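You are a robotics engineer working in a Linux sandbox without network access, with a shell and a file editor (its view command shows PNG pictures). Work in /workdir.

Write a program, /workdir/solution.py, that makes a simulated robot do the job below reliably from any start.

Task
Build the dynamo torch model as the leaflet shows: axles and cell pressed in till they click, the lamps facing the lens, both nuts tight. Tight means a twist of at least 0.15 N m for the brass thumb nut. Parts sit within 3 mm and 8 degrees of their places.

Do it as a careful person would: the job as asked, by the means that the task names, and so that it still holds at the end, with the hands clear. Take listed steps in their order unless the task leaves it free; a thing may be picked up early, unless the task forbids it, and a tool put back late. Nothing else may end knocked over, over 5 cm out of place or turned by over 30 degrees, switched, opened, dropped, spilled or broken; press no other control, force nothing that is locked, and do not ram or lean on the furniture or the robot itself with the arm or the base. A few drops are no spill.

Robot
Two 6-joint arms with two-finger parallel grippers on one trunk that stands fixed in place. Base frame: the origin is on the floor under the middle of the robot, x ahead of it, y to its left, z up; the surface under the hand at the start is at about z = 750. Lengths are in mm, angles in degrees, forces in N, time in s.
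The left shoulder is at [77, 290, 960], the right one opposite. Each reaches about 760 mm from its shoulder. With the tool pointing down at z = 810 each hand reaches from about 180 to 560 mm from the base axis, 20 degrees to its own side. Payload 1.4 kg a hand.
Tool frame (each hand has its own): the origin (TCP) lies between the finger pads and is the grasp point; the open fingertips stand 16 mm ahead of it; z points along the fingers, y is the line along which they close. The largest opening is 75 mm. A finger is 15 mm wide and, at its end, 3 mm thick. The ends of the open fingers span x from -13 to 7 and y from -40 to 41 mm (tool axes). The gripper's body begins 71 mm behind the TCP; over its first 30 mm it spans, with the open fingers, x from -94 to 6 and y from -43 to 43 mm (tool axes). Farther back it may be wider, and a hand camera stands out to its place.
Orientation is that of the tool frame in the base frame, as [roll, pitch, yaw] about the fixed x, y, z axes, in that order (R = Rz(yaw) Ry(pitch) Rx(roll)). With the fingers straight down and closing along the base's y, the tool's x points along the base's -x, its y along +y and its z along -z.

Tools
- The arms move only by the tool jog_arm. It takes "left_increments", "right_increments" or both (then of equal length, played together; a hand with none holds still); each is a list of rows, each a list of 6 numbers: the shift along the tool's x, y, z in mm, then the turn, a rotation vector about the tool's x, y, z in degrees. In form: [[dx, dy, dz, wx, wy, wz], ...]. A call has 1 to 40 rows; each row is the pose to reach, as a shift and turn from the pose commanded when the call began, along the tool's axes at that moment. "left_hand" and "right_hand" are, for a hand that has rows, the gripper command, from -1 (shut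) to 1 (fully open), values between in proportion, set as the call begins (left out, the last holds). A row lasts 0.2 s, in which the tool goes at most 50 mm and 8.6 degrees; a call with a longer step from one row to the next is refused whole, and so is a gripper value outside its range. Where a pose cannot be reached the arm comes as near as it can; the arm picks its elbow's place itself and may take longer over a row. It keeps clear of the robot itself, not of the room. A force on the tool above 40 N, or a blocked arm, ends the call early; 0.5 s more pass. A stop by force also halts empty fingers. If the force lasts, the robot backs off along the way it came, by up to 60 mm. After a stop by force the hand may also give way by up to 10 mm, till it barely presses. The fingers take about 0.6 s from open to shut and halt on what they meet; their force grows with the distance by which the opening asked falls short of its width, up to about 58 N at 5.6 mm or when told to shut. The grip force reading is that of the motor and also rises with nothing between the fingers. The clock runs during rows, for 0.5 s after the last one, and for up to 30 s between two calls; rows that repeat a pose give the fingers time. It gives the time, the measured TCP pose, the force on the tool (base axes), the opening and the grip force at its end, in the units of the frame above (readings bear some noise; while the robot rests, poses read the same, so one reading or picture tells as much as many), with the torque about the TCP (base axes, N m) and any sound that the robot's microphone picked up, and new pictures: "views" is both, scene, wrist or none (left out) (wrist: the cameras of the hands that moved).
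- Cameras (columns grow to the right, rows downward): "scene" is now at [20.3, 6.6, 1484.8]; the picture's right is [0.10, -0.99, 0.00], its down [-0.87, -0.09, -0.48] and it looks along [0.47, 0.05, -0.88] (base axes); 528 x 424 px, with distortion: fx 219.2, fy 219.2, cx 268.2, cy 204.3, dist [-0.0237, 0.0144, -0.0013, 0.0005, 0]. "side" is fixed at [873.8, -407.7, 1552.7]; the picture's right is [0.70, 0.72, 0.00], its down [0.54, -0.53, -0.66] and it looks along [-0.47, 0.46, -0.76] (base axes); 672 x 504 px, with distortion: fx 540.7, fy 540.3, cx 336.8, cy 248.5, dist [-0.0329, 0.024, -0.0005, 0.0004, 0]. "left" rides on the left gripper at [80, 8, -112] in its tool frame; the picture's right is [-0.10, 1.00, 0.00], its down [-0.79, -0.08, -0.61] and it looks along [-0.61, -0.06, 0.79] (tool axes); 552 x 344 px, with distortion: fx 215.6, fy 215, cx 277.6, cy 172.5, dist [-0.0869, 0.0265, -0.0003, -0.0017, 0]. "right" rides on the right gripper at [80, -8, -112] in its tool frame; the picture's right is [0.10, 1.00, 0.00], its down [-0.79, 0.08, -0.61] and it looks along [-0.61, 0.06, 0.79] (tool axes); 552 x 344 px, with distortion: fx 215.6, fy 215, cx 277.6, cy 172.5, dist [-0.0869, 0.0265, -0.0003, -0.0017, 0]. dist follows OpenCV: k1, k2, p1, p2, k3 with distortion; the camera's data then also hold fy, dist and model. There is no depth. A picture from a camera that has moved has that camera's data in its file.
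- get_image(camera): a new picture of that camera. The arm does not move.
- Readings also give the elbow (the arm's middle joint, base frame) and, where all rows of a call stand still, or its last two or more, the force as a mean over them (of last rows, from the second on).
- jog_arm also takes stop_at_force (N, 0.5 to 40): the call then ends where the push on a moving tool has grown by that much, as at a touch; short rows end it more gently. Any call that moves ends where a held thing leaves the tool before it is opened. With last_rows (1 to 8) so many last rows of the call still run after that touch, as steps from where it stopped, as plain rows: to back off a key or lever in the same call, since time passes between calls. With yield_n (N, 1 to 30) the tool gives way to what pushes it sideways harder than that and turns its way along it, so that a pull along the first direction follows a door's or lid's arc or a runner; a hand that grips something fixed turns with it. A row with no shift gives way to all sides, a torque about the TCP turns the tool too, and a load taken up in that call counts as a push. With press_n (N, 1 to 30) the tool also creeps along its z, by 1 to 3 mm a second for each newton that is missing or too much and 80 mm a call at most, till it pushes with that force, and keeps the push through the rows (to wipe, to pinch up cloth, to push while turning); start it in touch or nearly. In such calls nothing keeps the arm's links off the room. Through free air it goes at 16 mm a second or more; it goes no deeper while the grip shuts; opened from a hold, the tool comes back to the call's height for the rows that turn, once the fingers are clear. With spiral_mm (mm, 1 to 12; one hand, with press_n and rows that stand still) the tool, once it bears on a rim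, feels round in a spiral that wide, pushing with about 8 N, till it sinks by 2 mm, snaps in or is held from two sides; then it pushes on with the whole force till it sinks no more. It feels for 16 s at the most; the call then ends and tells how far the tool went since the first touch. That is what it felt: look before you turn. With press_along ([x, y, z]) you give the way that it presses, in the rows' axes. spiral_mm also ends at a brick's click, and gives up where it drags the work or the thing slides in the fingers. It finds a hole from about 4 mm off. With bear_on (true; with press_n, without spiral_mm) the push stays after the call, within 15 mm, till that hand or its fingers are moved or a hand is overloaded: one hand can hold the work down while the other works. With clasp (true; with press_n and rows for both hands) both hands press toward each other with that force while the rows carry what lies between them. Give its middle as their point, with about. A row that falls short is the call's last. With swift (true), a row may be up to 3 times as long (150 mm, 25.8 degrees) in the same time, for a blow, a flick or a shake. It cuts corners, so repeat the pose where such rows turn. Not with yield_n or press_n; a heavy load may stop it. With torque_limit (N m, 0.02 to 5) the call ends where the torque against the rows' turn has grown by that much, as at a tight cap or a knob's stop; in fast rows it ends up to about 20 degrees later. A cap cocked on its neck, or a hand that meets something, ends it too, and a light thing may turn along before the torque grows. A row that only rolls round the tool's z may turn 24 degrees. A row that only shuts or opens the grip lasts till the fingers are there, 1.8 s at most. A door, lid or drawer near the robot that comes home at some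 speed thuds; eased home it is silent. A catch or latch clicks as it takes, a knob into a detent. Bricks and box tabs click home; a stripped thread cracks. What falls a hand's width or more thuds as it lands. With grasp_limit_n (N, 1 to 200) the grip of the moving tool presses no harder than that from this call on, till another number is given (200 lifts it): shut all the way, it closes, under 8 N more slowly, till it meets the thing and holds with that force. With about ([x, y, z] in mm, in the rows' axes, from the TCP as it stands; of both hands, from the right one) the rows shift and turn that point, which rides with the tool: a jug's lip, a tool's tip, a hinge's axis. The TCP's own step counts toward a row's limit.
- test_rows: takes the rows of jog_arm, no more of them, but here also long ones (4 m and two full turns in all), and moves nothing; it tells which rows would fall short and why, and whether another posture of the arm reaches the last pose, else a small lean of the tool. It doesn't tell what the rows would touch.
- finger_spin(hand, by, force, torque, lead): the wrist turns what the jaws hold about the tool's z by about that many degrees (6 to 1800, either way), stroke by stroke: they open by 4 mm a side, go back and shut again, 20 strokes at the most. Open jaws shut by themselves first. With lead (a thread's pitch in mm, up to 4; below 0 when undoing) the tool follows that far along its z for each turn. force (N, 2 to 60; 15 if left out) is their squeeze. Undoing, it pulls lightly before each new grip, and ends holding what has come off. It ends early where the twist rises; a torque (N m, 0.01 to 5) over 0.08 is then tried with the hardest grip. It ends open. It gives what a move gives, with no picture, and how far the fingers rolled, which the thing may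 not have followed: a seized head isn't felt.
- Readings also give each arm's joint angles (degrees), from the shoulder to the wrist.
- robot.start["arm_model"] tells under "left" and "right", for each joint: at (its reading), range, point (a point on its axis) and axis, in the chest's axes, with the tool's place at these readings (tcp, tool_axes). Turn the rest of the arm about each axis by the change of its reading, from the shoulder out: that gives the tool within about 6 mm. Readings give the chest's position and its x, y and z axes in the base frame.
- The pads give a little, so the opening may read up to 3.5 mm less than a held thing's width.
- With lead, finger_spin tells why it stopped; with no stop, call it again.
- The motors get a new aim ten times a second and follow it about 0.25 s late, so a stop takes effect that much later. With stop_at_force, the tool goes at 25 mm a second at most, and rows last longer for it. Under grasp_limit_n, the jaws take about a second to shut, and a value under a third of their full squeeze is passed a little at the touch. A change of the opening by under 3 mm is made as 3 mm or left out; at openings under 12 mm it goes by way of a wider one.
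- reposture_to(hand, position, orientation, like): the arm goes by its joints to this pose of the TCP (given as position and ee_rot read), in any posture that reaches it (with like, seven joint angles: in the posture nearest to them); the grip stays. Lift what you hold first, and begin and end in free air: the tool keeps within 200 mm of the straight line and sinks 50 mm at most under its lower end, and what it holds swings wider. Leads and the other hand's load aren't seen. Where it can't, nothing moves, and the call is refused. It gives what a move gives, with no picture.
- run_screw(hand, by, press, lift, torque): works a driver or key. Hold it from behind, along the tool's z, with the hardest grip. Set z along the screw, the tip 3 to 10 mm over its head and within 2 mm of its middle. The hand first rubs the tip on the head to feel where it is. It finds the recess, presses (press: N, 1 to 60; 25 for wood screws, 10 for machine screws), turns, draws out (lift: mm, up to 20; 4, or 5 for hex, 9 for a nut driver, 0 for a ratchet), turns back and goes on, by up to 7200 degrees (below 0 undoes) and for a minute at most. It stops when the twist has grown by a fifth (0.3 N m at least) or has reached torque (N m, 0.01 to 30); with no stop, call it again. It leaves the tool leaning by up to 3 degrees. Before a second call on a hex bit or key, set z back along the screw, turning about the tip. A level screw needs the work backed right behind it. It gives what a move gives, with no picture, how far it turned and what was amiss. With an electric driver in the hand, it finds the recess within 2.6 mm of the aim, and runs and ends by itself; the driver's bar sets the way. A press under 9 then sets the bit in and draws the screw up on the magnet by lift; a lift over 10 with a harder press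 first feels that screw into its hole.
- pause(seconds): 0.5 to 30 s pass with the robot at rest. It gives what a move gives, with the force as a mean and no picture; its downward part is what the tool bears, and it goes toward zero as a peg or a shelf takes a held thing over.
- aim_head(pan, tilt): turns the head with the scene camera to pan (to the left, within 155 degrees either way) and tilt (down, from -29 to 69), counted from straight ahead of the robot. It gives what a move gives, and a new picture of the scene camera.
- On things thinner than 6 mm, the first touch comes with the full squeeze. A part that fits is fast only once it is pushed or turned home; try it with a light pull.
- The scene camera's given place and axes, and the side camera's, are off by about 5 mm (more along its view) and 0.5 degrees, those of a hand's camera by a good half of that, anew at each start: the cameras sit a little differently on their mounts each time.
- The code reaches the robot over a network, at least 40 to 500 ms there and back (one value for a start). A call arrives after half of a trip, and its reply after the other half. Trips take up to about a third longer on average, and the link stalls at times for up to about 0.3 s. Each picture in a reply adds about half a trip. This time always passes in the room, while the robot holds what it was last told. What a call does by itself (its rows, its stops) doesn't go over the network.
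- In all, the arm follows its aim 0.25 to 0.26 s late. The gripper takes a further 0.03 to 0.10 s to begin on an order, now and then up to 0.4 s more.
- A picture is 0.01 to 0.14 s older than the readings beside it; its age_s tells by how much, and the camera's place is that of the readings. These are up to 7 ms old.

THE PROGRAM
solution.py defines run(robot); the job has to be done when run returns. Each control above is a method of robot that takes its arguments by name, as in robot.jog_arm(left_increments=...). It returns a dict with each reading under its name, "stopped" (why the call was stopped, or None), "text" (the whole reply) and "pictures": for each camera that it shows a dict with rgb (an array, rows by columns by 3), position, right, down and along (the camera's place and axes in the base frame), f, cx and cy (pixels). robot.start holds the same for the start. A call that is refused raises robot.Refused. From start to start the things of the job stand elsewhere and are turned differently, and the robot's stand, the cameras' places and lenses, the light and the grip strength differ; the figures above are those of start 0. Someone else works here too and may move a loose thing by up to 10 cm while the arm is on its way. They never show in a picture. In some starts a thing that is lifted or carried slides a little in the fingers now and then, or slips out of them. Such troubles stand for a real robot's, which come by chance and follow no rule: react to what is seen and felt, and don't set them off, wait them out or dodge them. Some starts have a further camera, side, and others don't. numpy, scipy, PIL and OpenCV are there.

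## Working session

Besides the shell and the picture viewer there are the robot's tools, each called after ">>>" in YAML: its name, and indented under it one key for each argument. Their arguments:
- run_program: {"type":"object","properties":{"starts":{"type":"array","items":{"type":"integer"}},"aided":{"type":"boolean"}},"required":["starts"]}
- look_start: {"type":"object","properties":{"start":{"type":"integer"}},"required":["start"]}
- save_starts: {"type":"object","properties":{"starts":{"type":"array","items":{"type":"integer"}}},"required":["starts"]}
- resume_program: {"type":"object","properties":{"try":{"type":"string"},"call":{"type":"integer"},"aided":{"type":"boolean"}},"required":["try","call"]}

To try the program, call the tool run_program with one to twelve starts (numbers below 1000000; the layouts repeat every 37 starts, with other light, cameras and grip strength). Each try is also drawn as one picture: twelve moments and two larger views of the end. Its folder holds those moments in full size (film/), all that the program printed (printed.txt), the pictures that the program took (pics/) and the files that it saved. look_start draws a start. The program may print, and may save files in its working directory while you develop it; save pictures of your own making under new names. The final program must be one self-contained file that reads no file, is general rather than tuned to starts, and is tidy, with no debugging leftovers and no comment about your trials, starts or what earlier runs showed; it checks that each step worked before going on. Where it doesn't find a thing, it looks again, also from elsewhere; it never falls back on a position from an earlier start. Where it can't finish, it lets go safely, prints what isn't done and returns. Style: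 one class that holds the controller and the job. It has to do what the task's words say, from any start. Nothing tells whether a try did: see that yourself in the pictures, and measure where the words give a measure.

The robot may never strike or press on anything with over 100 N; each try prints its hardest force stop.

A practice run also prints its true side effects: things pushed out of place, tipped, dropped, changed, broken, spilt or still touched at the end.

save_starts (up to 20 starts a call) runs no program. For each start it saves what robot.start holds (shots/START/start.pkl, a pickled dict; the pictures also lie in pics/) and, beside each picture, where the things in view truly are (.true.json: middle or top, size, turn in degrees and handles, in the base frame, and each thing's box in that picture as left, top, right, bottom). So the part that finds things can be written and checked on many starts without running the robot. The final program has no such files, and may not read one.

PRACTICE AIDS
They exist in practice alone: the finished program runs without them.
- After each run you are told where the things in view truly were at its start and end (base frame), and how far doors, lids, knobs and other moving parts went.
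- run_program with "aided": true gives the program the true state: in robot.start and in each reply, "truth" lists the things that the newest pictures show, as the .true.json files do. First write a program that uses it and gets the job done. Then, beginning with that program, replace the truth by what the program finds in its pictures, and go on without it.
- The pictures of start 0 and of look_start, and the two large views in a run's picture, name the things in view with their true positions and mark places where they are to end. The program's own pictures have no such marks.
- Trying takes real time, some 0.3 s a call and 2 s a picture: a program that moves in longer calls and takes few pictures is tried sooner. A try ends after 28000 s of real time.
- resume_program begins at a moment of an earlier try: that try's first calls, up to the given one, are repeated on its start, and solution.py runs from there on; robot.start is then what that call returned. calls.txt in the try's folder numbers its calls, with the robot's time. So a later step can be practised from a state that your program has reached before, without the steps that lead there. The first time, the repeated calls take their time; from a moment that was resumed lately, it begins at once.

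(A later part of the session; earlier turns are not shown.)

```bash
cd /workdir && cat src/e_find.py src/f_space.py src/g_parts.py
```

```text
# ---------------------------------------------------------------- finding things

def make_grid(middle, reach, cell):
    """Points of a level grid round a middle, as rows along x and columns along y."""
    x, y = (m + np.arange(-r, r + cell / 2, cell) for m, r in zip(middle[:2], reach))
    return np.stack(np.broadcast_arrays(x[:, None], y[None], 0.0), -1)


def scan(views, shape, pose, offsets, around, span):
    """How well a shape's edges would match the pictures at each offset from a pose (0 to 1)."""
    total, weight = np.zeros(len(offsets)), 1e-6
    for view in views:
        edges = find_edges(view, shape, pose, around, 25)
        if len(edges.points) < 4:
            continue
        points = carry(pose, edges.points)
        run = project(view, points + edges.tangents @ pose[:3, :3].T) - project(view, points)
        across, pixels = span * unit(run)[:, ::-1] * (1, -1), project(view, points + offsets[:, None])
        ahead, behind = sample(view, pixels + across), sample(view, pixels - across)
        step = np.where(edges.unknown, 0.7 * length(ahead - behind), ((ahead - behind) * edges.step).sum(-1))
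        contrast = np.clip(step / (length(ahead + behind) / 2 + 60) / 0.2, -0.5, 1)
        total += (contrast * in_sight(view, pixels)) @ edges.weight
        weight += edges.weight.sum()
    return total / weight


def find_oblong(evidence, grid, halves, yaws):
    """The level pose of the oblong that has most evidence along the inside of its rim and least along the outside."""
    cell = grid[1, 0, 0] - grid[0, 0, 0]
    window, guesses = make_grid((0, 0), [cell * (length(halves) // cell + 6)] * 2, cell), []
    for yaw in yaws:
        beyond = (np.abs(window @ turn(Z * yaw))[..., :2] - halves).max(-1)
        band = (-np.clip(beyond / cell, -1, 1) * (np.abs(beyond) < 28)).astype(np.float32)
        score = cv2.filter2D(evidence.astype(np.float32), -1, band, borderType=cv2.BORDER_CONSTANT)
        guesses.append((score.max(), *grid.reshape(-1, 3)[score.argmax(), :2], yaw))
    _, x, y, yaw = max(guesses)
    return flat(x, y, BOARD_TOP, yaw)


def find_case(views, around, spread):
    """The best fit of the case anywhere in the pictures, found by its blue tray."""
    grid, blue = make_grid((420, 80), (360, 600), 6) + Z * (BOARD_TOP + FLOOR), 0
    for view in views:
        pixels = project(view, grid)
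        red, _, bluish = np.moveaxis(sample(view, pixels), -1, 0)
        blue += in_sight(view, pixels) * np.where(bluish > 1.45 * red + 6, 1, -0.3)
    tray = find_oblong(blue, grid, (146, 55), np.arange(0, 180, 4.0))
    poses = [tray @ flat(0, 0, 0, half) @ frame((0, -12.4, 0)) for half in (0, 180)]
    return max((fit_shape(views, CASE, pose, spread, around, (14, 10, 8, 6, 4, 3, 2, 2)) for pose in poses),
               key=lambda fit: fit.share)


def find_board(view, around):
    """The best fit of the wooden board on the white table."""
    grid = make_grid((420, 80), (330, 660), 6) + Z * BOARD_TOP
    pixels = project(view, grid)
    colours = sample(view, pixels) + 1
    warmth = np.log(colours[..., 0] / colours[..., 2])
    bright = in_sight(view, pixels) & (colours[..., 0] > 0.6 * np.percentile(colours[..., 0], 80))
    wooden = np.clip((warmth - np.percentile(warmth[bright], 20) - 0.12) / 0.08, -1, 1)
    pose = find_oblong(wooden * bright, grid, (170, 378), np.arange(-20, 21, 2.0)) @ frame((-7, 0, 0))
    return fit_shape([view], BOARD, pose, (5, 5, 0.01, 0.01, 0.01, 1), around, (3, 2, 2))


# ---------------------------------------------------------------- the hand and the room that it needs

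FINGERTIP = 16.0
FINGER_FACE = np.array([(7, 16), (-6, 16), (-25, -3), (-54, -33), (-95, -49), (-95, -70), (7, -70)], float)
MAP_CORNER, MAP_SIZE = np.array([0.0, -800.0]), (900, 1600)
TIGHT, ROOMY = (1.5, 3, 8, 38), (4, 8, 16, 48)


def finger_points(face, opening):
    """Points on the inner and outer sides of both fingers, over (x, z) points of a finger's face."""
    thick = np.clip(0.168 * (7 - face[:, 0]) + 0.36 * (FINGERTIP - face[:, 1]) - 2.5, 3, 28)
    return np.array([np.c_[face[:, 0], side * (opening / 2 + out * thick), face[:, 1]]
                     for side in (-1, 1) for out in (0, 1)])


def face_samples(spacing, z0, z1):
    """Points that cover a band of a finger's face."""
    points = []
    for z in np.linspace(z0, z1, int(np.ceil((z1 - z0) / spacing)) + 1):
        far = np.interp(z, FINGER_FACE[5:0:-1, 1], FINGER_FACE[5:0:-1, 0])
        points += [(x, z) for x in np.linspace(far, 7, int(np.ceil((7 - far) / spacing)) + 1)]
    return np.array(points)


def box_points(*spans, spacing):
    """Points that cover the surface of a box."""
    axes = [np.linspace(low, high, int(np.ceil((high - low) / spacing)) + 1) for low, high in spans]
    points = np.stack(np.meshgrid(*axes), -1).reshape(-1, 3)
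    return points[(points[:, :, None] == np.array(spans)).any((1, 2))]


TIP_SAMPLES, FINGER_SAMPLES = face_samples(6.5, -4, FINGERTIP), face_samples(11, -49, -10)
BODY_POINTS = np.vstack([box_points((-94, 6), (-43, 43), (-101, -71), spacing=30),
                         box_points((68, 92), (-20, 20), (-124, -100), spacing=24),
                         np.linspace((60, 0, -120), (0, 0, -140), 5)])


def hand_points(opening, load=()):
    """Points of the hand in the tool's frame, grouped by the margin that they need: tips, fingers and load, body."""
    return [finger_points(TIP_SAMPLES, opening).reshape(-1, 3),
            np.vstack([finger_points(FINGER_SAMPLES, opening).reshape(-1, 3), np.reshape(load, (-1, 3))]),
            np.vstack([BODY_POINTS, finger_points(FINGER_FACE[-2:], opening).reshape(-1, 3)])]


def hand_mask(view, tool, opening):
    """The pixels of a wrist picture that the hand covers."""
    mask = np.zeros(view.rgb.shape[:2], np.uint8)
    fingers = finger_points(np.delete(FINGER_FACE, 4, 0) * (1, 1), opening).reshape(2, -1, 3)
    palm = box_points((-94, 10), (-50, 50), (-80, -62), spacing=15)
    for points in (*fingers, palm):
        cv2.fillConvexPoly(mask, cv2.convexHull(np.round(project(view, carry(tool, points))).astype(np.int32)), 1)
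    return cv2.dilate(mask, np.ones((5, 5), np.uint8)) > 0


def corners_of(solid, pose):
    return carry(pose, np.vstack([np.c_[solid.start, np.full(len(solid.start), z)]
                                  for z in (solid.low[2], solid.high[2])]))


def height_map(solids):
    """The height of what stands on each square millimetre, in tenths of a millimetre."""
    heights = np.full(MAP_SIZE[::-1], 10 * TABLE_TOP, np.int16)
    for corners, solid, pose in sorted(((corners_of(*s), *s) for s in solids), key=lambda item: item[0][:, 2].max()):
        flat_points = np.round((corners[:, :2] - MAP_CORNER) * 8).astype(np.int32)
        if abs(pose[2, 2]) > 0.99:
            loops = np.split(flat_points[:len(solid.start)], solid.breaks)
        else:
            loops = [cv2.convexHull(flat_points)]
        cv2.fillPoly(heights, loops, int(10 * corners[:, 2].max()), shift=3)
    return {0: heights}


def height_at(maps, points, margin=0):
    """The greatest height within a margin of each point."""
    if margin not in maps:
        size = 2 * int(margin) + 1
        brush = cv2.getStructuringElement(cv2.MORPH_ELLIPSE if margin < 20 else cv2.MORPH_RECT, (size, size))
        maps[margin] = cv2.dilate(maps[0], brush)
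    u = np.clip((points[..., 0] - (MAP_CORNER[0] - 0.5)).astype(np.int32), 0, MAP_SIZE[0] - 1)
    v = np.clip((points[..., 1] - (MAP_CORNER[1] - 0.5)).astype(np.int32), 0, MAP_SIZE[1] - 1)
    return maps[margin][v, u] * np.float32(0.1)


def clearance(maps, chain, poses, groups, margins):
    """How far the hand and wrist stay above everything at each pose, less their margins."""
    least = np.full(len(poses), np.inf)
    joints = forward(chain, backward(chain, poses))[1]
    wrist = np.stack([joints[:, 3], joints[:, 5], joints[:, 5] + 1.5 * (joints[:, 4] - joints[:, 5]),
                      poses[:, :3] @ (-44, 0, -120, 1)], 1)
    for group, margin, lift in zip(groups, margins, TIGHT):
        alive = np.flatnonzero(least > -10)
        for batch in np.array_split(alive, 1 + len(alive) // 1500):
            local = np.c_[group, np.ones(len(group))].astype(np.float32)
            points = local @ poses[batch, :3].transpose(0, 2, 1).astype(np.float32)
            least[batch] = np.minimum(least[batch], (points[..., 2] - height_at(maps, points, margin)).min(1) - lift)
    return np.minimum(least, (wrist[..., 2] - height_at(maps, wrist, margins[3])).min(1) - TIGHT[3])


# ---------------------------------------------------------------- finding parts

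LEVELS = (5, 11, 19, 33)
GROUNDS = (TABLE, BOARD[0], CASE[0], CASE[1])


def tint(colours):
    """A colour's hue and saturation, whatever its brightness."""
    logs = np.log(np.asarray(colours, np.float32) + 15)
    return logs[..., ::2] - logs[..., 1:2]


def board_gain(views, board, case):
    """The gains that make a camera show the board in its standard colour."""
    grid = carry(board, make_grid((0, 0), (150, 360), 8))
    bare = (np.abs(carry(inverse(case), grid)[..., :2]) > (170, 95)).any(-1)
    seen = []
    for view in views:
        pixels = project(view, grid)
        shown = in_sight(view, pixels) & bare
        if shown.sum() > 50:
            seen.append(np.percentile(sample(view, pixels)[shown] / view.gain, 75, axis=0))
    return (COLOURS["board"] / np.median(seen, axis=0)).astype(np.float32)


def strangeness(view, solids):
    """At every other pixel: how unlike the bare ground it is (0 to 1), or NaN where a known thing covers it."""
    rows, columns = view.rgb.shape[:2]
    pixels = np.stack(np.meshgrid(np.arange(0.5, columns, 2), np.arange(0.5, rows, 2)), -1)
    _, which, normal = cast(solids, view.pose[:3, 3], rays_of(view, pixels.reshape(-1, 2)))
    ground = np.array([COLOURS[solid.colour] for solid, _ in solids], np.float32)[which]
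    bare = (normal[:, 2] > 0.9) & np.array([any(solid is g for g in GROUNDS) for solid, _ in solids])[which]
    ground, bare = ground.reshape(pixels.shape[:2] + (3,)), bare.reshape(pixels.shape[:2])
    colours = sample(view, pixels)
    light = np.log((colours.sum(-1) + 30) / (ground.sum(-1) + 30))
    grain = cv2.morphologyEx(light, cv2.MORPH_GRADIENT, np.ones((3, 3), np.uint8))
    hue = length(tint(colours) - tint(ground)) - np.maximum(0.08, 0.4 * length(tint(ground)))
    strange = np.maximum.reduce([hue / 0.12, (-light - 0.6) / 0.5, np.minimum((grain - 0.08) / 0.2, 0.8)])
    bare = cv2.erode((bare & in_sight(view, pixels, 0)).astype(np.uint8), np.ones((3, 3), np.uint8)) > 0
    return np.where(bare, np.clip(strange, 0, 1), np.nan).astype(np.float32)


def evidence(views, solids, grid):
    """For points at several levels over a grid: how much all pictures agree on a thing there, and its colour."""
    points = np.concatenate([grid + Z * level for level in LEVELS])
    total, seen, colour = 0, 0.3, 0
    for view in views:
        pixels = project(view, points)
        strange = cv2.remap(strangeness(view, solids), (pixels / 2 - 0.25).astype(np.float32), None, cv2.INTER_NEAREST,
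                            borderValue=np.nan)
        weight = np.isfinite(strange) * np.minimum(280 / length(points - view.pose[:3, 3]), 1) ** 3
        strange = weight * np.nan_to_num(strange)
        total, seen, colour = total + strange, seen + weight, colour + strange[..., None] * sample(view, pixels)
    shape = (len(LEVELS),) + grid.shape[:2]
    return (total / seen).reshape(shape), (colour / (total[..., None] + 1e-6)).reshape(shape + (3,))


def likeness(colours, name):
    """How much colours are like a named one (0 to 1)."""
    wanted = np.array(COLOURS["silver" if name == "steel" else name], np.float32)
    vivid = length(tint(wanted))
    hue = length(tint(colours) - tint(wanted)) / (0.15 + 0.35 * vivid + 0.1 * (name == "black"))
    light = np.log((colours.sum(-1) + 60) / (wanted.sum() + 60)) / (0.4 if name == "black" else 0.8)
    return np.exp(-(hue ** 2 + (np.maximum(light, 0) if name == "black" else light) ** 2) / 2)


def likely_places(kind, strange, colour, grid, count):
    """The places on a grid that look most like a kind of part; long streaks are edges and shadows."""
    cell = length(grid[1, 0, :2] - grid[0, 0, :2])
    merit = (strange ** 2 * likeness(colour, kind.colour)).max(0).astype(np.float32)
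    streak, smooth = int((2 * kind.radius + 25) / cell), cv2.GaussianBlur(merit, None, 0.8)
    merit = smooth - np.maximum(*(cv2.morphologyEx(smooth, cv2.MORPH_OPEN, np.ones(size, np.uint8))
                                  for size in ((1, streak), (streak, 1))))
    merit = cv2.GaussianBlur(merit, None, min(0.4 * kind.radius, 0.5 * kind.radius ** 0.8 + 2) / cell)
    places = []
    for _ in range(count):
        best = np.unravel_index(merit.argmax(), merit.shape)
        if merit[best] > 0.004:
            places.append(grid[best])
        merit[length(grid[..., :2] - grid[best][:2]) < 0.7 * kind.radius + 10] = 0
    return places


def settled(kind, axes, middles, ground):
    """The poses in which a part with these axes touches the ground, with its middle over each place."""
    offsets = (kind.points - kind.middle) @ axes.T
    points = middles[:, None] * (1, 1, 0) + offsets
    lift = (height_at(ground, points) - points[..., 2]).max(1)
    return frames(middles * (1, 1, 0) + lift[:, None] * Z - axes @ kind.middle, axes)


def attitudes(kind, place, ground):
    """The ways in which a part could rest at a place: flat, or leaning from the edge of what it lies on."""
    ring = np.c_[arc(0.8 * kind.radius, 0, 345, 24), np.zeros(24)]
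    slope = height_at(ground, place + ring) @ ring / length(ring).sum()
    leans = [np.eye(3)]
    if 0.6 < length(slope) < 6 and kind.radius < 50:
        leans += [turn(np.cross(unit(slope), Z) * angle) for angle in (18, 34)]
    for axes in kind.attitudes:
        period = 180 if len(kind.twins + kind.lookalikes) > 2 else 360
        for yaw in [0] if kind.round and abs(axes[2, 2]) > 0.9 else np.arange(0, period, 15 if kind.radius < 50 else 7.5):
            for lean in leans[:3 if kind.round and abs(axes[2, 2]) > 0.9 else 2]:
                yield lean @ turn(Z * yaw) @ axes


def colour_match(views, kind, pose, around):
    """How much the pictures show a part's own colours where it should be (0 to 1)."""
    own, match, count = placed(kind.shape, pose), 0.0, 1e-6
    points = carry(pose, kind.middle + (kind.points - kind.middle) * 0.85)[::1 + len(kind.points) // 80]
    for view in views:
        eye, pixels = view.pose[:3, 3], project(view, points)
        which = cast(own + list(around) + view.solids, eye, unit(points - eye))[1]
        colours = sample(view, pixels[None])[0]
        for number, (solid, _) in enumerate(own):
            shown = (which == number) & in_sight(view, pixels)
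            match += 0.7 * shown.sum() if solid.colour == "steel" else likeness(colours[shown], solid.colour).sum()
            count += shown.sum()
    return match / count


def nearest_views(views, point, count):
    """The closest pictures of a point, from directions that differ."""
    around = point + 18 * np.array([X, -X, Y, -Y])
    left = [view for view in views if in_sight(view, project(view, around)).sum() >= 3
            and angle_between(point - view.pose[:3, 3], view.pose[:3, 2]) < 48
            and not blocked(STAND, np.eye(4), view.pose[None, :3, 3], point[None], 3).any()]
    chosen = []
    while left and len(chosen) < count:
        def merit(view):
            sight = view.pose[:3, 3] - point
            return 3 * min([angle_between(sight, v.pose[:3, 3] - point) for v in chosen] + [30]) - length(sight)
        chosen.append(left.pop(int(np.argmax([merit(view) for view in left]))))
    return chosen


def near(solids, point, reach):
    """The solids that come within reach of a point."""
    def distance(solid, pose):
        local = carry(inverse(pose), point)
        return length(local - np.clip(local, solid.low, solid.high))

    return [item for item in solids if distance(*item) < reach]


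def mark_evidence(views, kind, pose, around):
    """How surely the pictures show a part's marks where they should be (above 0), or their absence (below 0)."""
    total = 0.0
    for view in views:
        eye = view.pose[:3, 3]
        for mark in kind.marks:
            points = carry(pose, mark.points)
            sight, pixels = points - eye, project(view, points)
            facing = -unit(sight.mean(0)) @ pose[:3, :3] @ mark.normal
            if facing < 0.25 or not in_sight(view, pixels).all():
                continue
            if (cast(around, eye, unit(sight))[0] < length(sight) - 1).mean() < 0.1:
                contrast = np.sqrt((np.abs(mark.weights @ np.log(sample(view, pixels[None])[0] + 15)) ** 2).mean())
                weight = min(1, 2.5 * (facing - 0.2)) * min(1, 240 / length(sight[0])) ** 3
                total += weight * np.clip(1.5 * (contrast / mark.contrast - 1), -1, 1)
    return total


def refine(views, kind, pose, around, spread=(4, 4, 2, 8, 8, 10), spans=(4, 3, 2, 2)):
    """Fits a part to the pictures and rates the fit; good pictures of the right part give a merit of about 1."""
    middle = frame(kind.middle)
    fit = fit_shape(views, rebased(kind.shape, inverse(middle)), pose @ middle, spread, around, spans)
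    if kind.round:
        fit.pose = fit.pose @ flat(0, 0, 0, turn_of(inverse(fit.pose) @ pose)[2])
    fit.pose = fit.pose @ inverse(middle)
    match = colour_match(views, kind, fit.pose, around)
    fit.merit = (fit.share + 2 * fit.weakest) / 2.8 / kind.clarity * min(1, match / 0.55) * min(1, fit.count / 40)
    return fit


def rested(kind, pose, ground):
    """The pose in which a part would lie flat on the ground, if it is near to one."""
    up, middle = pose[2, :3], carry(pose, kind.middle)
    ups = np.array([side * axes[2] for axes in kind.attitudes for side in (1, -1)[:len(kind.twins + kind.lookalikes) - 1]])
    if kind.round:
        ups = np.c_[length(ups[:, :2])[:, None] * unit(up[:2]), ups[:, 2]]
    tilts = np.cross(ups @ pose[:3, :3].T, Z)
    best = np.argmax(ups @ up)
    level = settled(kind, turn(unit(tilts[best]) * angle_between(ups[best], up)) @ pose[:3, :3], middle[None], ground)[0]
    floating = carry(level, kind.points)[:, 2].min() - height_at(ground, middle) > 1
    if angle_between(ups[best], up) < 14 and abs(carry(level, kind.middle)[2] - middle[2]) < 4.5 and not floating:
        return level


def measure(views, kind, pose, around, ground):
    """The fit of a part, lying flat if the pictures allow it, and the way round that its marks show."""
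    fit = refine(views, kind, pose, around, spans=(4, 3, 2, 2) if kind.radius < 50 else (6, 4, 3, 2, 2))
    level = rested(kind, fit.pose, ground)
    flat_fit = level is not None and refine(views, kind, level, around, (3, 3, 0.01, 0.01, 0.01, 8), (3, 2, 2))
    if flat_fit and flat_fit.merit > 0.85 * fit.merit:
        fit = flat_fit
    fit.level = fit is flat_fit
    ways = sorted(((mark_evidence(views, kind, fit.pose @ other, around) + 0.2 * (fit.pose @ other)[2, 2], k)
                   for k, other in enumerate(kind.lookalikes)), reverse=True)
    fit.pose, fit.lead = fit.pose @ kind.lookalikes[ways[0][1]], ways[0][0] - ways[1][0] if kind.marks else np.inf
    return fit


def recognise(views, kind, place, solids, ground):
    """The best fit of a part that rests near a place."""
    views, around = nearest_views(views, place + 10 * Z, 3), near(solids, place, kind.radius + 90)
    middles, guesses = place + make_grid((0, 0), [7 + 0.4 * kind.radius] * 2, 2 + kind.radius / 25).reshape(-1, 3), []
    for axes in attitudes(kind, place, ground):
        poses = settled(kind, axes, middles, ground)
        pose = poses[len(poses) // 2]
        scores = scan(views, kind.shape, pose, poses[:, :3, 3] - pose[:3, 3], around, 1.2 + kind.radius / 25)
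        guesses.append((scores.max(), poses[scores.argmax()]))
    guesses.sort(key=lambda guess: -guess[0])
    return max((measure(views, kind, pose, around, ground) for _, pose in guesses[:4]), key=lambda fit: fit.merit)
```

```bash
cd /workdir && cat src/g_plan.py src/h_robot.py
```

```text
# ---------------------------------------------------------------- planning grips

SPINS = frames(np.zeros(3), spin(Z, np.arange(0, 360, 15)))
JAW_ROOM = 10.0


def spaced(low, high, spacing):
    return np.linspace(low, high, 1 + int(np.ceil((high - low) / spacing)))


def inside_finger(points, margin):
    """Which points of the tool's frame lie within the outline of a finger's face."""
    far = np.interp(points[..., 2], FINGER_FACE[5:0:-1, 1], FINGER_FACE[5:0:-1, 0])
    return (points[..., 2] < FINGERTIP + margin) & (points[..., 0] < 7 + margin) & (points[..., 0] > far - 1.4 * margin)


def grips_of(kind):
    """All sound ways to pinch a kind of part: the tool's poses in its frame, with their widths and merits."""
    if kind.grips is None:
        found = [grips_on(kind, hold, side) for hold in kind.holds for side in ((0,) if kind.round else (0, 180))]
        kind.grips = Record(**{key: np.concatenate([vars(f)[key] for f in found]) for key in vars(found[0])})
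    return kind.grips


def grips_on(kind, hold, side):
    def inner(low, high, spacing):
        inset = min(0.3 * (high - low), 5)
        return spaced(low + inset, high - inset, spacing)

    pitch, roll, x, z, depth = (values.ravel() for values in np.meshgrid(
        np.arange(-180, 180, 7.5), (0, -6, 6, -12, 12) if kind is COVER else 0, inner(*hold.across, 15),
        inner(*hold.heights, 8), (-1, 1, 3, 5.5, 9)))
    axes = turn(Z * side) @ spin(Y, pitch) @ spin(X, roll) @ DOWN
    poses = frames(np.c_[x, 0 * x, z] + axes[:, :, 2] * (depth - FINGERTIP)[:, None], axes)
    face = np.stack(np.meshgrid(spaced(*hold.across, 2), 0, spaced(*hold.heights, 1)), -1).reshape(-1, 3)
    face = face[::1 + len(face) // 300]
    local = (face - poses[:, None, :3, 3]) @ axes
    patch = (np.abs(local[..., 0]) < 6.5) & (local[..., 2] < FINGERTIP - 1) & (local[..., 2] > -12)
    count = np.maximum(patch.sum(1), 1)
    middle = patch @ face / count[:, None]
    extent = np.sqrt(12 * (patch * length(face - middle[:, None]) ** 2).sum(1) / count)
    arm = length((middle - carry(inverse(hold.pose), kind.middle * (not kind.bore)))[:, :2])
    poses = hold.pose @ poses
    local = (kind.points - poses[:, None, :3, 3]) @ poses[:, :3, :3]
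    aside = np.abs(local[..., 1]) - hold.width / 2
    clash = (inside_finger(local, 1.5) & (aside > 1.5) & (aside < 22 + JAW_ROOM)) | (local[..., 2] < -55)
    keep = (extent > 3.5) & ~clash.any(1)
    merit = np.minimum(extent, 16) / 10 + np.minimum(depth, 5) / 15 - arm / 60 - np.abs(roll) / 12
    return Record(poses=poses[keep], widths=np.full(keep.sum(), hold.width), merits=merit[keep])


def variants_of(kind, pose):
    """All poses that look the same as this one."""
    poses = pose @ np.array(kind.twins)
    if kind.round:
        level = heading(pose[2, :2]) if abs(pose[2, 2]) < 0.99 else 0.0
        poses = (pose @ flat(0, 0, 0, level) @ SPINS[:, None] @ np.array(kind.twins)).reshape(-1, 4, 4)
    return poses


def rate_grips(arm, maps, kind, variants, lift, margins=TIGHT):
    """For each grip on a part: the merit of the best of its variants, and that variant; -inf where none will do."""
    grips = grips_of(kind)
    downward = -variants[:, 2, :3] @ grips.poses[:, :3, 2].T
    slanted = np.abs(variants[:, 2, :3] @ grips.poses[:, :3, 1].T)
    which, grip = np.nonzero((downward > 0.2) & (slanted < 0.26))
    tools = variants[which] @ grips.poses[grip]
    room = joint_room(arm.chain, arm.errors, tools)
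    room[room > 2] = np.minimum(room[room > 2], joint_room(arm.chain, arm.errors, shifted(tools[room > 2], lift * Z)))
    clear = np.full(len(tools), -np.inf)
    for width in np.unique(grips.widths):
        chosen = (room > 2) & (grips.widths[grip] == width)
        if chosen.any():
            clear[chosen] = clearance(maps, arm.chain, tools[chosen], hand_points(width + JAW_ROOM), margins)
    pitch = np.degrees(np.arccos(np.clip(downward[which, grip], -1, 1)))
    merit = np.minimum(room, 16) / 10 + np.minimum(clear, 4) / 6 - (pitch / 50) ** 2 - 3 * slanted[which, grip]
    merits = np.full(downward.shape, -np.inf)
    merits[which, grip] = np.where(clear > 0, merit, -np.inf)
    return merits


# ---------------------------------------------------------------- the controller and the job

HANDS = ("left", "right")
ON_LEVEL = (10, 10, 0.01, 0.01, 0.01, 3)
SURE, DOUBTFUL = 0.8, 0.45
HUB_POSTURE = np.array([0.0, 5.0, 100.0, 60.0, 90.0, 0.0])


class Setback(Exception):
    """A step did not work out; it may be tried again."""


class TorchBuilder:
    """Calibrates both arms on the case, finds the parts and fits them in the leaflet's order."""

    def __init__(self, robot):
        self.robot, self.reply = robot, robot.start
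        self.arms = {hand: self.make_arm(hand) for hand in HANDS}
        self.case = self.board = self.maps = None
        self.clicked = False
        self.parts, self.steps = [], [step(*entry) for entry in LEAFLET]

    def make_arm(self, hand):
        read = self.read(hand)
        return Record(chain=make_chain(self.robot.start, hand), errors=USUAL_ERRORS, slack=0.0, part=None,
                      strain=np.zeros(6),
                      mount=inverse(read) @ make_view(self.robot.start["pictures"][hand]).pose,
                      side=1 if hand == "left" else -1, doubt=45.0, gain=np.ones(3, np.float32))

    # ------------------------------------------------------------ readings

    def read(self, hand):
        axes = Rotation.from_euler("xyz", self.reply[hand + "_ee_rot"], degrees=True).as_matrix()
        return frame(self.reply[hand + "_position"], axes)

    def angles(self, hand):
        return backward(self.arms[hand].chain, self.read(hand))

    def tool(self, hand):
        """The tool's true pose."""
        arm = self.arms[hand]
        return true_tool(arm.chain, arm.errors, self.angles(hand), arm.slack)

    def opening(self, hand):
        return self.reply[hand + "_gripper_width"]

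    def look(self, hand):
        """A new picture of a wrist camera, with its true pose."""
        arm = self.arms[hand]
        self.reply = {**self.reply, **self.robot.get_image(camera=hand)}
        view, tool = make_view(self.reply["pictures"][hand]), self.tool(hand)
        view.pose, view.gain = tool @ nudge(arm.mount, arm.errors[MOUNT]), arm.gain
        view.hidden = hand_mask(view, tool, self.opening(hand))
        view.solids = [] if arm.part is None else placed(arm.part.kind.shape, tool @ arm.part.grip)
        return view

    # ------------------------------------------------------------ the room

    def solids(self, without=None):
        """All that is known to be on the table."""
        found = placed(BOARD, self.board) + placed(CASE, self.case)
        for part in self.parts:
            if part is not without and part.pose is not None and part.hand is None:
                found += placed(part.kind.shape, part.pose)
        return found

    def furniture(self):
        foot = foot_of(np.mean([arm.errors for arm in self.arms.values()], 0))
        return placed(CLUTTER, self.board) + placed([STAND], foot)

    def map_room(self, without=None):
        """Maps the height of things; while a part is missing it could stand anywhere on the table."""
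        missing = any(part.pose is None for part in self.parts)
        self.maps = height_map(self.solids(without) + self.furniture() + placed(COLUMNS, np.eye(4))
                               + placed([BLANKET] * missing, self.board))

    # ------------------------------------------------------------ moving

    def send(self, hand, aims, **options):
        """One call that leads the tool through read poses, counted from where it stands."""
        arm, before = self.arms[hand], self.angles(hand)[0]
        steps = inverse(self.read(hand)) @ np.array(aims)
        rows = np.c_[steps[:, :3, 3], turn_of(steps)]
        self.reply = self.robot.jog_arm(**{hand + "_increments": rows.round(3).tolist()}, **options)
        self.clicked |= any(sound in self.reply["text"] for sound in ("snap", "click"))
        arm.strain = (arm.strain + gap(aims[-1], self.read(hand))) * (not self.reply["stopped"])
        swings, after = backward(arm.chain, np.array(aims))[:, 0], self.angles(hand)[0]
        for swing in np.diff(np.r_[before, swings[np.abs(swings - swings[-1]) > 0.5], after]):
            arm.slack = np.clip(arm.slack + swing / USUAL_ERRORS[PLAY], -1, 1)

    def follow(self, hand, path, stride=30.0, **options):
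        """Moves through a dense path of motor angles, in rows of even length."""
        chain, path = self.arms[hand].chain, np.vstack([self.angles(hand), path])
        poses = forward(chain, path)[0]
        turns = length(turn_of(poses[1:, :3, :3] @ poses[:-1, :3, :3].transpose(0, 2, 1)))
        far = np.cumsum(np.maximum(length(np.diff(poses[:, :3, 3], axis=0)) / stride, turns / 6))
        marks = np.linspace(0, far[-1], int(far[-1]) + 2)[1:]
        aims = forward(chain, np.stack([np.interp(marks, np.r_[0, far], column) for column in path.T], 1))[0]
        for rows in np.array_split(aims, 1 + len(aims) // 39):
            self.send(hand, [*rows, rows[-1]], **options)
            if self.reply["stopped"]:
                raise Setback(f"the {hand} arm was stopped: {self.reply['stopped']}")
            if length(gap(rows[-1], self.read(hand))[:3]) > 18:
                raise Setback(f"the {hand} arm fell short")

    def set_jaws(self, hand, opening):
        self.send(hand, [self.read(hand)], **{hand + "_hand": float(np.clip(opening / 37.5 - 1, -1, 1))})

    def motors_for(self, hand, poses):
        """The motor angles for true poses close by."""
        arm = self.arms[hand]
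        here = motor_angles(arm.chain, arm.errors, self.tool(hand))
        return self.angles(hand) + motor_angles(arm.chain, arm.errors, np.array(poses)) - here

    def glide(self, hand, goal, stride=10.0, **options):
        """Goes straight to a true pose close by."""
        start = self.tool(hand)
        path = [nudge(start, share * gap(goal, start)) for share in np.linspace(0, 1, 7)[1:]]
        self.follow(hand, self.motors_for(hand, path), stride, **options)

    def load_points(self, hand):
        part = self.arms[hand].part
        return () if part is None else carry(part.grip, part.kind.points)

    def route(self, hand, start, goal, opening):
        """A path of motor angles between true poses that rises just enough to clear everything."""
        arm, groups = self.arms[hand], hand_points(opening, self.load_points(hand))

        def headroom(angles):
            return clearance(self.maps, arm.chain, true_tool(arm.chain, arm.errors, angles), groups, ROOMY) - arm.doubt

        def exits(pose):
            """The ways straight up from a pose that end in free room, or else the highest one."""
            poses = shifted(pose, np.arange(0, 200, 5.0)[:, None] * Z)
            reachable = np.cumprod(np.r_[True, joint_room(arm.chain, arm.errors, poses[1:]) > 0.5]).sum()
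            angles = motor_angles(arm.chain, arm.errors, poses[:reachable])
            room = headroom(angles)
            free = np.flatnonzero(room > 7)[::4]
            return [(angles[:k + 1], room[k]) for k in (free if len(free) else [room.argmax()])]

        def line(*corners):
            return np.vstack([np.linspace(a, b, 2 + int(np.abs(b - a).max() / 1.5)) for a, b in zip(corners, corners[1:])])

        pairs = sorted(((up, down) for up in exits(start) for down in exits(goal)), key=lambda p: len(p[0][0]) + len(p[1][0]))
        for detour in (False, True):
            for (up, first), (down, last) in pairs:
                hubs = [np.r_[end[-1][0], HUB_POSTURE[1:]] for end in (up, down)]
                for between in ([(hubs[0] + hubs[1]) / 2], hubs) if detour else ([],):
                    across = line(up[-1], *between, down[-1])
                    if headroom(across).min() > max(min(7, first, last) - 1, -6 - arm.doubt):
                        return np.vstack([up, across, down[::-1]])
        raise Setback(f"no free way for the {hand} arm")

    def travel(self, hand, goal):
        """Goes to a true pose, over everything on the table."""
        self.follow(hand, self.route(hand, self.tool(hand), goal, self.opening(hand)))
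        self.arms[hand].strain = np.zeros(6)

    def rise(self, hand, height):
        """Goes straight up, as far as the joints allow."""
        arm = self.arms[hand]
        poses = shifted(self.tool(hand), np.linspace(0, height, 9)[1:, None] * Z)
        reachable = np.cumprod(joint_room(arm.chain, arm.errors, poses) > 0.5).sum()
        self.glide(hand, poses[max(reachable - 1, 0)])

    def ease(self, hand, lift=0.0):
        """Takes back the commands that the tool could not follow, so that it bears on nothing."""
        step = lift * np.r_[Z, 0, 0, 0] - self.arms[hand].strain
        count = 1 + int(length(step / (10, 10, 10, 4, 4, 4)))
        self.send(hand, [nudge(self.read(hand), step * (k + 1) / count) for k in range(count)])

    def move_by(self, hand, step, rows=1):
        """Nudges the tool in one call; what it bears on keeps it from getting there."""
        step = np.r_[step, 0, 0, 0][:6]
        rows = max(rows, 1 + int(length(step / (25, 25, 25, 5, 5, 5))))
        poses = [nudge(self.tool(hand), share * step) for share in np.arange(1, rows + 1) / rows]
        self.send(hand, forward(self.arms[hand].chain, self.motors_for(hand, poses))[0])

    def settle(self, hand, goal, aside=0.8, upward=1.0, tries=9):
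        """Corrects the soft arm's aim till the fingertips, and what they hold, rest where they should."""
        points = np.vstack([hand_points(30)[0], np.reshape(self.load_points(hand), (-1, 3))])
        for count in range(tries):
            miss = carry(goal, points) - carry(self.tool(hand), points)
            if length(miss / (aside, aside, upward)).max() < 1.2 + count / 8:
                break
            self.move_by(hand, gap(goal, self.tool(hand)))
        self.note("settle", miss=gap(goal, self.tool(hand)), count=count)

    def park_pose(self, hand):
        side = self.arms[hand].side
        return frame((290, 500 * side, 1000), turn(Z * 40 * side) @ DOWN)

    def viewpoints(self, hand, target, distance):
        """Free and reachable tool poses from which the wrist camera sees a point ahead of the fingers."""
        arm = self.arms[hand]
        slants = (11, 21) if arm.part is None else (2, 10)
        yaw, pitch, roll, slant = (values.ravel() for values in np.meshgrid(
            np.arange(-120, 121, 15), np.arange(-25, 51, 12.5), (-30, -15, 0, 15, 30), slants))
        axes = spin(Z, yaw + heading(target - arm.chain.points[0])) @ spin(Y, -pitch) @ spin(X, roll) @ DOWN
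        poses = frames(target - (axes @ (arm.mount[:3, 3] + distance * spin(Y, -slant) @ Z)[..., None])[..., 0], axes)
        poses = poses[joint_room(arm.chain, arm.errors, poses) > 5]
        groups = hand_points(self.opening(hand), self.load_points(hand))
        return poses[clearance(self.maps, arm.chain, poses, groups, ROOMY) > 8 + arm.doubt]

    # ------------------------------------------------------------ getting to know the scene

    def overview(self):
        """Finds the case and the board with the head camera."""
        for pan, tilt in ((10, 62), (25, 55), (-10, 55)):
            view = make_view(self.robot.aim_head(pan=pan, tilt=tilt)["pictures"]["scene"])
            case = find_case([view], (), ON_LEVEL)
            board = find_board(view, placed(CASE, case.pose) + placed([STAND], np.eye(4)))
            self.note("overview", view=view, case=case, board=board)
            if min(case.share, board.share) > 0.25:
                return case.pose, board.pose
        raise Setback("the case was not found")

    def calibrate(self, hand):
        """Learns an arm's errors from pictures of the case, taken in postures that differ as much as they can."""
        arm, sightings, visited = self.arms[hand], [], []
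        for number in range(14):
            target = carry(self.case, ((0, -70, 70)[number % 3], 10, FLOOR))
            poses = self.viewpoints(hand, target, (310, 270, 230)[min(number // 3, 2)])
            eyes = unit(poses[:, :3] @ arm.mount[:, 3] - target)
            poses = poses[eyes[:, 2] > (0.85 if number < 2 else 0.65)]
            angles = motor_angles(arm.chain, arm.errors, poses)
            if visited:
                novelty = length((angles[:, None] - visited) * (1.5, 1.5, 1.5, 1, 1.3, 0.5)).min(1)
                merit = np.minimum(novelty, 25 + 10 * number) - 0.05 * length(angles - visited[-1])
            else:
                merit = -poses[:, 2, 2]
            self.travel(hand, poses[merit.argmax()])
            visited.append(self.angles(hand))
            view, around, spread = self.look(hand), placed(BOARD[:1], self.board), (15, 15, 15, 4, 4, 4)
            fit = fit_shape([view], CASE, self.case, spread, around, (10, 8, 6, 4, 3, 2, 2))
            if fit.share < 0.6:
                fit = max(fit, find_case([view], around, spread), key=lambda f: f.share)
            self.note("calibrate", view=view, fit=fit)
            if fit.share > 0.5:
                sightings.append(Record(angles=visited[-1], slack=arm.slack, seen=inverse(view.pose) @ fit.pose,
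                                        place=self.case, view=view))
                arm.errors = fit_errors(arm.chain, arm.errors, arm.mount, sightings)
                arm.doubt = max(0, 40 - 8 * len(sightings))
        self.note("calibrated", hand=hand, sightings=sightings)
        if len(sightings) < 9 or np.median(length(sighting_misses(arm.chain, arm.errors, arm.mount, sightings))) > 1.5:
            raise Setback(f"the {hand} arm could not be calibrated")
        views = [sighting.view for sighting in sightings]
        for view, sighting in zip(views, sightings):
            tool = true_tool(arm.chain, arm.errors, sighting.angles, sighting.slack)
            view.pose = tool @ nudge(arm.mount, arm.errors[MOUNT])
        arm.gain = board_gain(views, self.board, self.case)
        for view in views:
            view.gain = arm.gain
        return views

    def look_at(self, hand, target, distance, earlier=(), faces=None, around=()):
        """A picture of a point, from a direction that adds to the earlier pictures and shows one of the faces."""
        arm = self.arms[hand]
        poses = self.viewpoints(hand, target, distance)
        eyes = poses[:, :3] @ arm.mount[:, 3]
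        free = ~blocked(*self.furniture()[-1], eyes, target[None], 12)[:, 0]
        if not free.any():
            return None
        poses, sights = poses[free], unit(eyes[free] - target)
        moves = np.abs(motor_angles(arm.chain, arm.errors, poses) - self.angles(hand)).max(1)
        merit = -0.5 * np.abs(np.degrees(np.arccos(sights[:, 2])) - 35) - 0.1 * moves
        merit -= 40 * np.isfinite(cast(around, target, sights)[0])
        if earlier:
            known = unit(np.array([view.pose[:3, 3] for view in earlier]) - target)
            merit += np.minimum(np.degrees(np.arccos(np.clip(sights @ known.T, -1, 1))).min(1), 50)
        if faces is not None:
            merit += 60 * np.minimum(np.abs(sights @ faces), 0.7)
        self.travel(hand, poses[merit.argmax()])
        return self.look(hand)

    def survey(self, hand, spots):
        """Pictures that show each of the spots from several directions, as far as the arm can."""
        arm, views, targets = self.arms[hand], [self.look(hand)], []
        for spot in spots:
            if not targets or length(np.array(targets) - spot).min() > 100:
                targets.append(spot)
        poses = np.vstack([self.viewpoints(hand, target, 250)[::2] for target in targets])
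        angles, cameras = motor_angles(arm.chain, arm.errors, poses), poses @ arm.mount
        sights = spots - cameras[:, None, :3, 3]
        local, lens = sights @ cameras[:, :3, :3], Record(**{**vars(views[0]), "pose": np.eye(4)})
        worth = (in_sight(lens, project(lens, local), 25) & (unit(local)[..., 2] > 0.72) & (unit(sights)[..., 2] < -0.65)
                 & ~blocked(*self.furniture()[-1], cameras[:, :3, 3], spots, 8)) * np.minimum(270 / length(sights), 1) ** 3
        need, sights = np.where(worth.sum(0) > 0, 3.0, 0), unit(sights)
        while len(poses) and len(views) < 20:
            gain = np.minimum(worth, need) @ need
            best = np.argmax(gain / (1 + np.abs(angles - self.angles(hand)).max(1) / 200))
            if gain[best] < 2 + len(spots) / 30:
                break
            self.travel(hand, poses[best])
            views.append(self.look(hand))
            need = np.maximum(need - worth[best], 0)
            worth = worth * np.where(worth[best] > 0.3, np.minimum(length(sights - sights[best]) / 0.5, 1), 1)
        return views

    def spots(self, hand):
        """Places where a part could lie, on a hand's side of the table."""
        grid = carry(self.board, make_grid((15, 8), (210, 437), 35).reshape(-1, 3))
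        grid = grid[(carry(inverse(self.board), grid)[:, 1] * self.arms[hand].side > -20)]
        return np.c_[grid[:, :2], height_at(self.ground(), grid) + 8]

    def get_bearings(self):
        """Calibrates both arms while the case stands still, and returns pictures of the whole board."""
        self.case, self.board = self.overview()
        self.parts = [Record(kind=step.kind, pose=None, hand=None, grip=None, step=None, plain=True)
                      for step in self.steps]
        self.map_room()
        views = []
        for hand in HANDS:
            views += self.calibrate(hand) + self.survey(hand, self.spots(hand))
            self.travel(hand, self.park_pose(hand))
        if length(gap(self.overview()[0], self.case)) > 2:
            raise Setback("the case was moved")
        self.board = fit_shape(views[::2], BOARD, self.board, ON_LEVEL, placed(CASE, self.case)).pose
        return views
```

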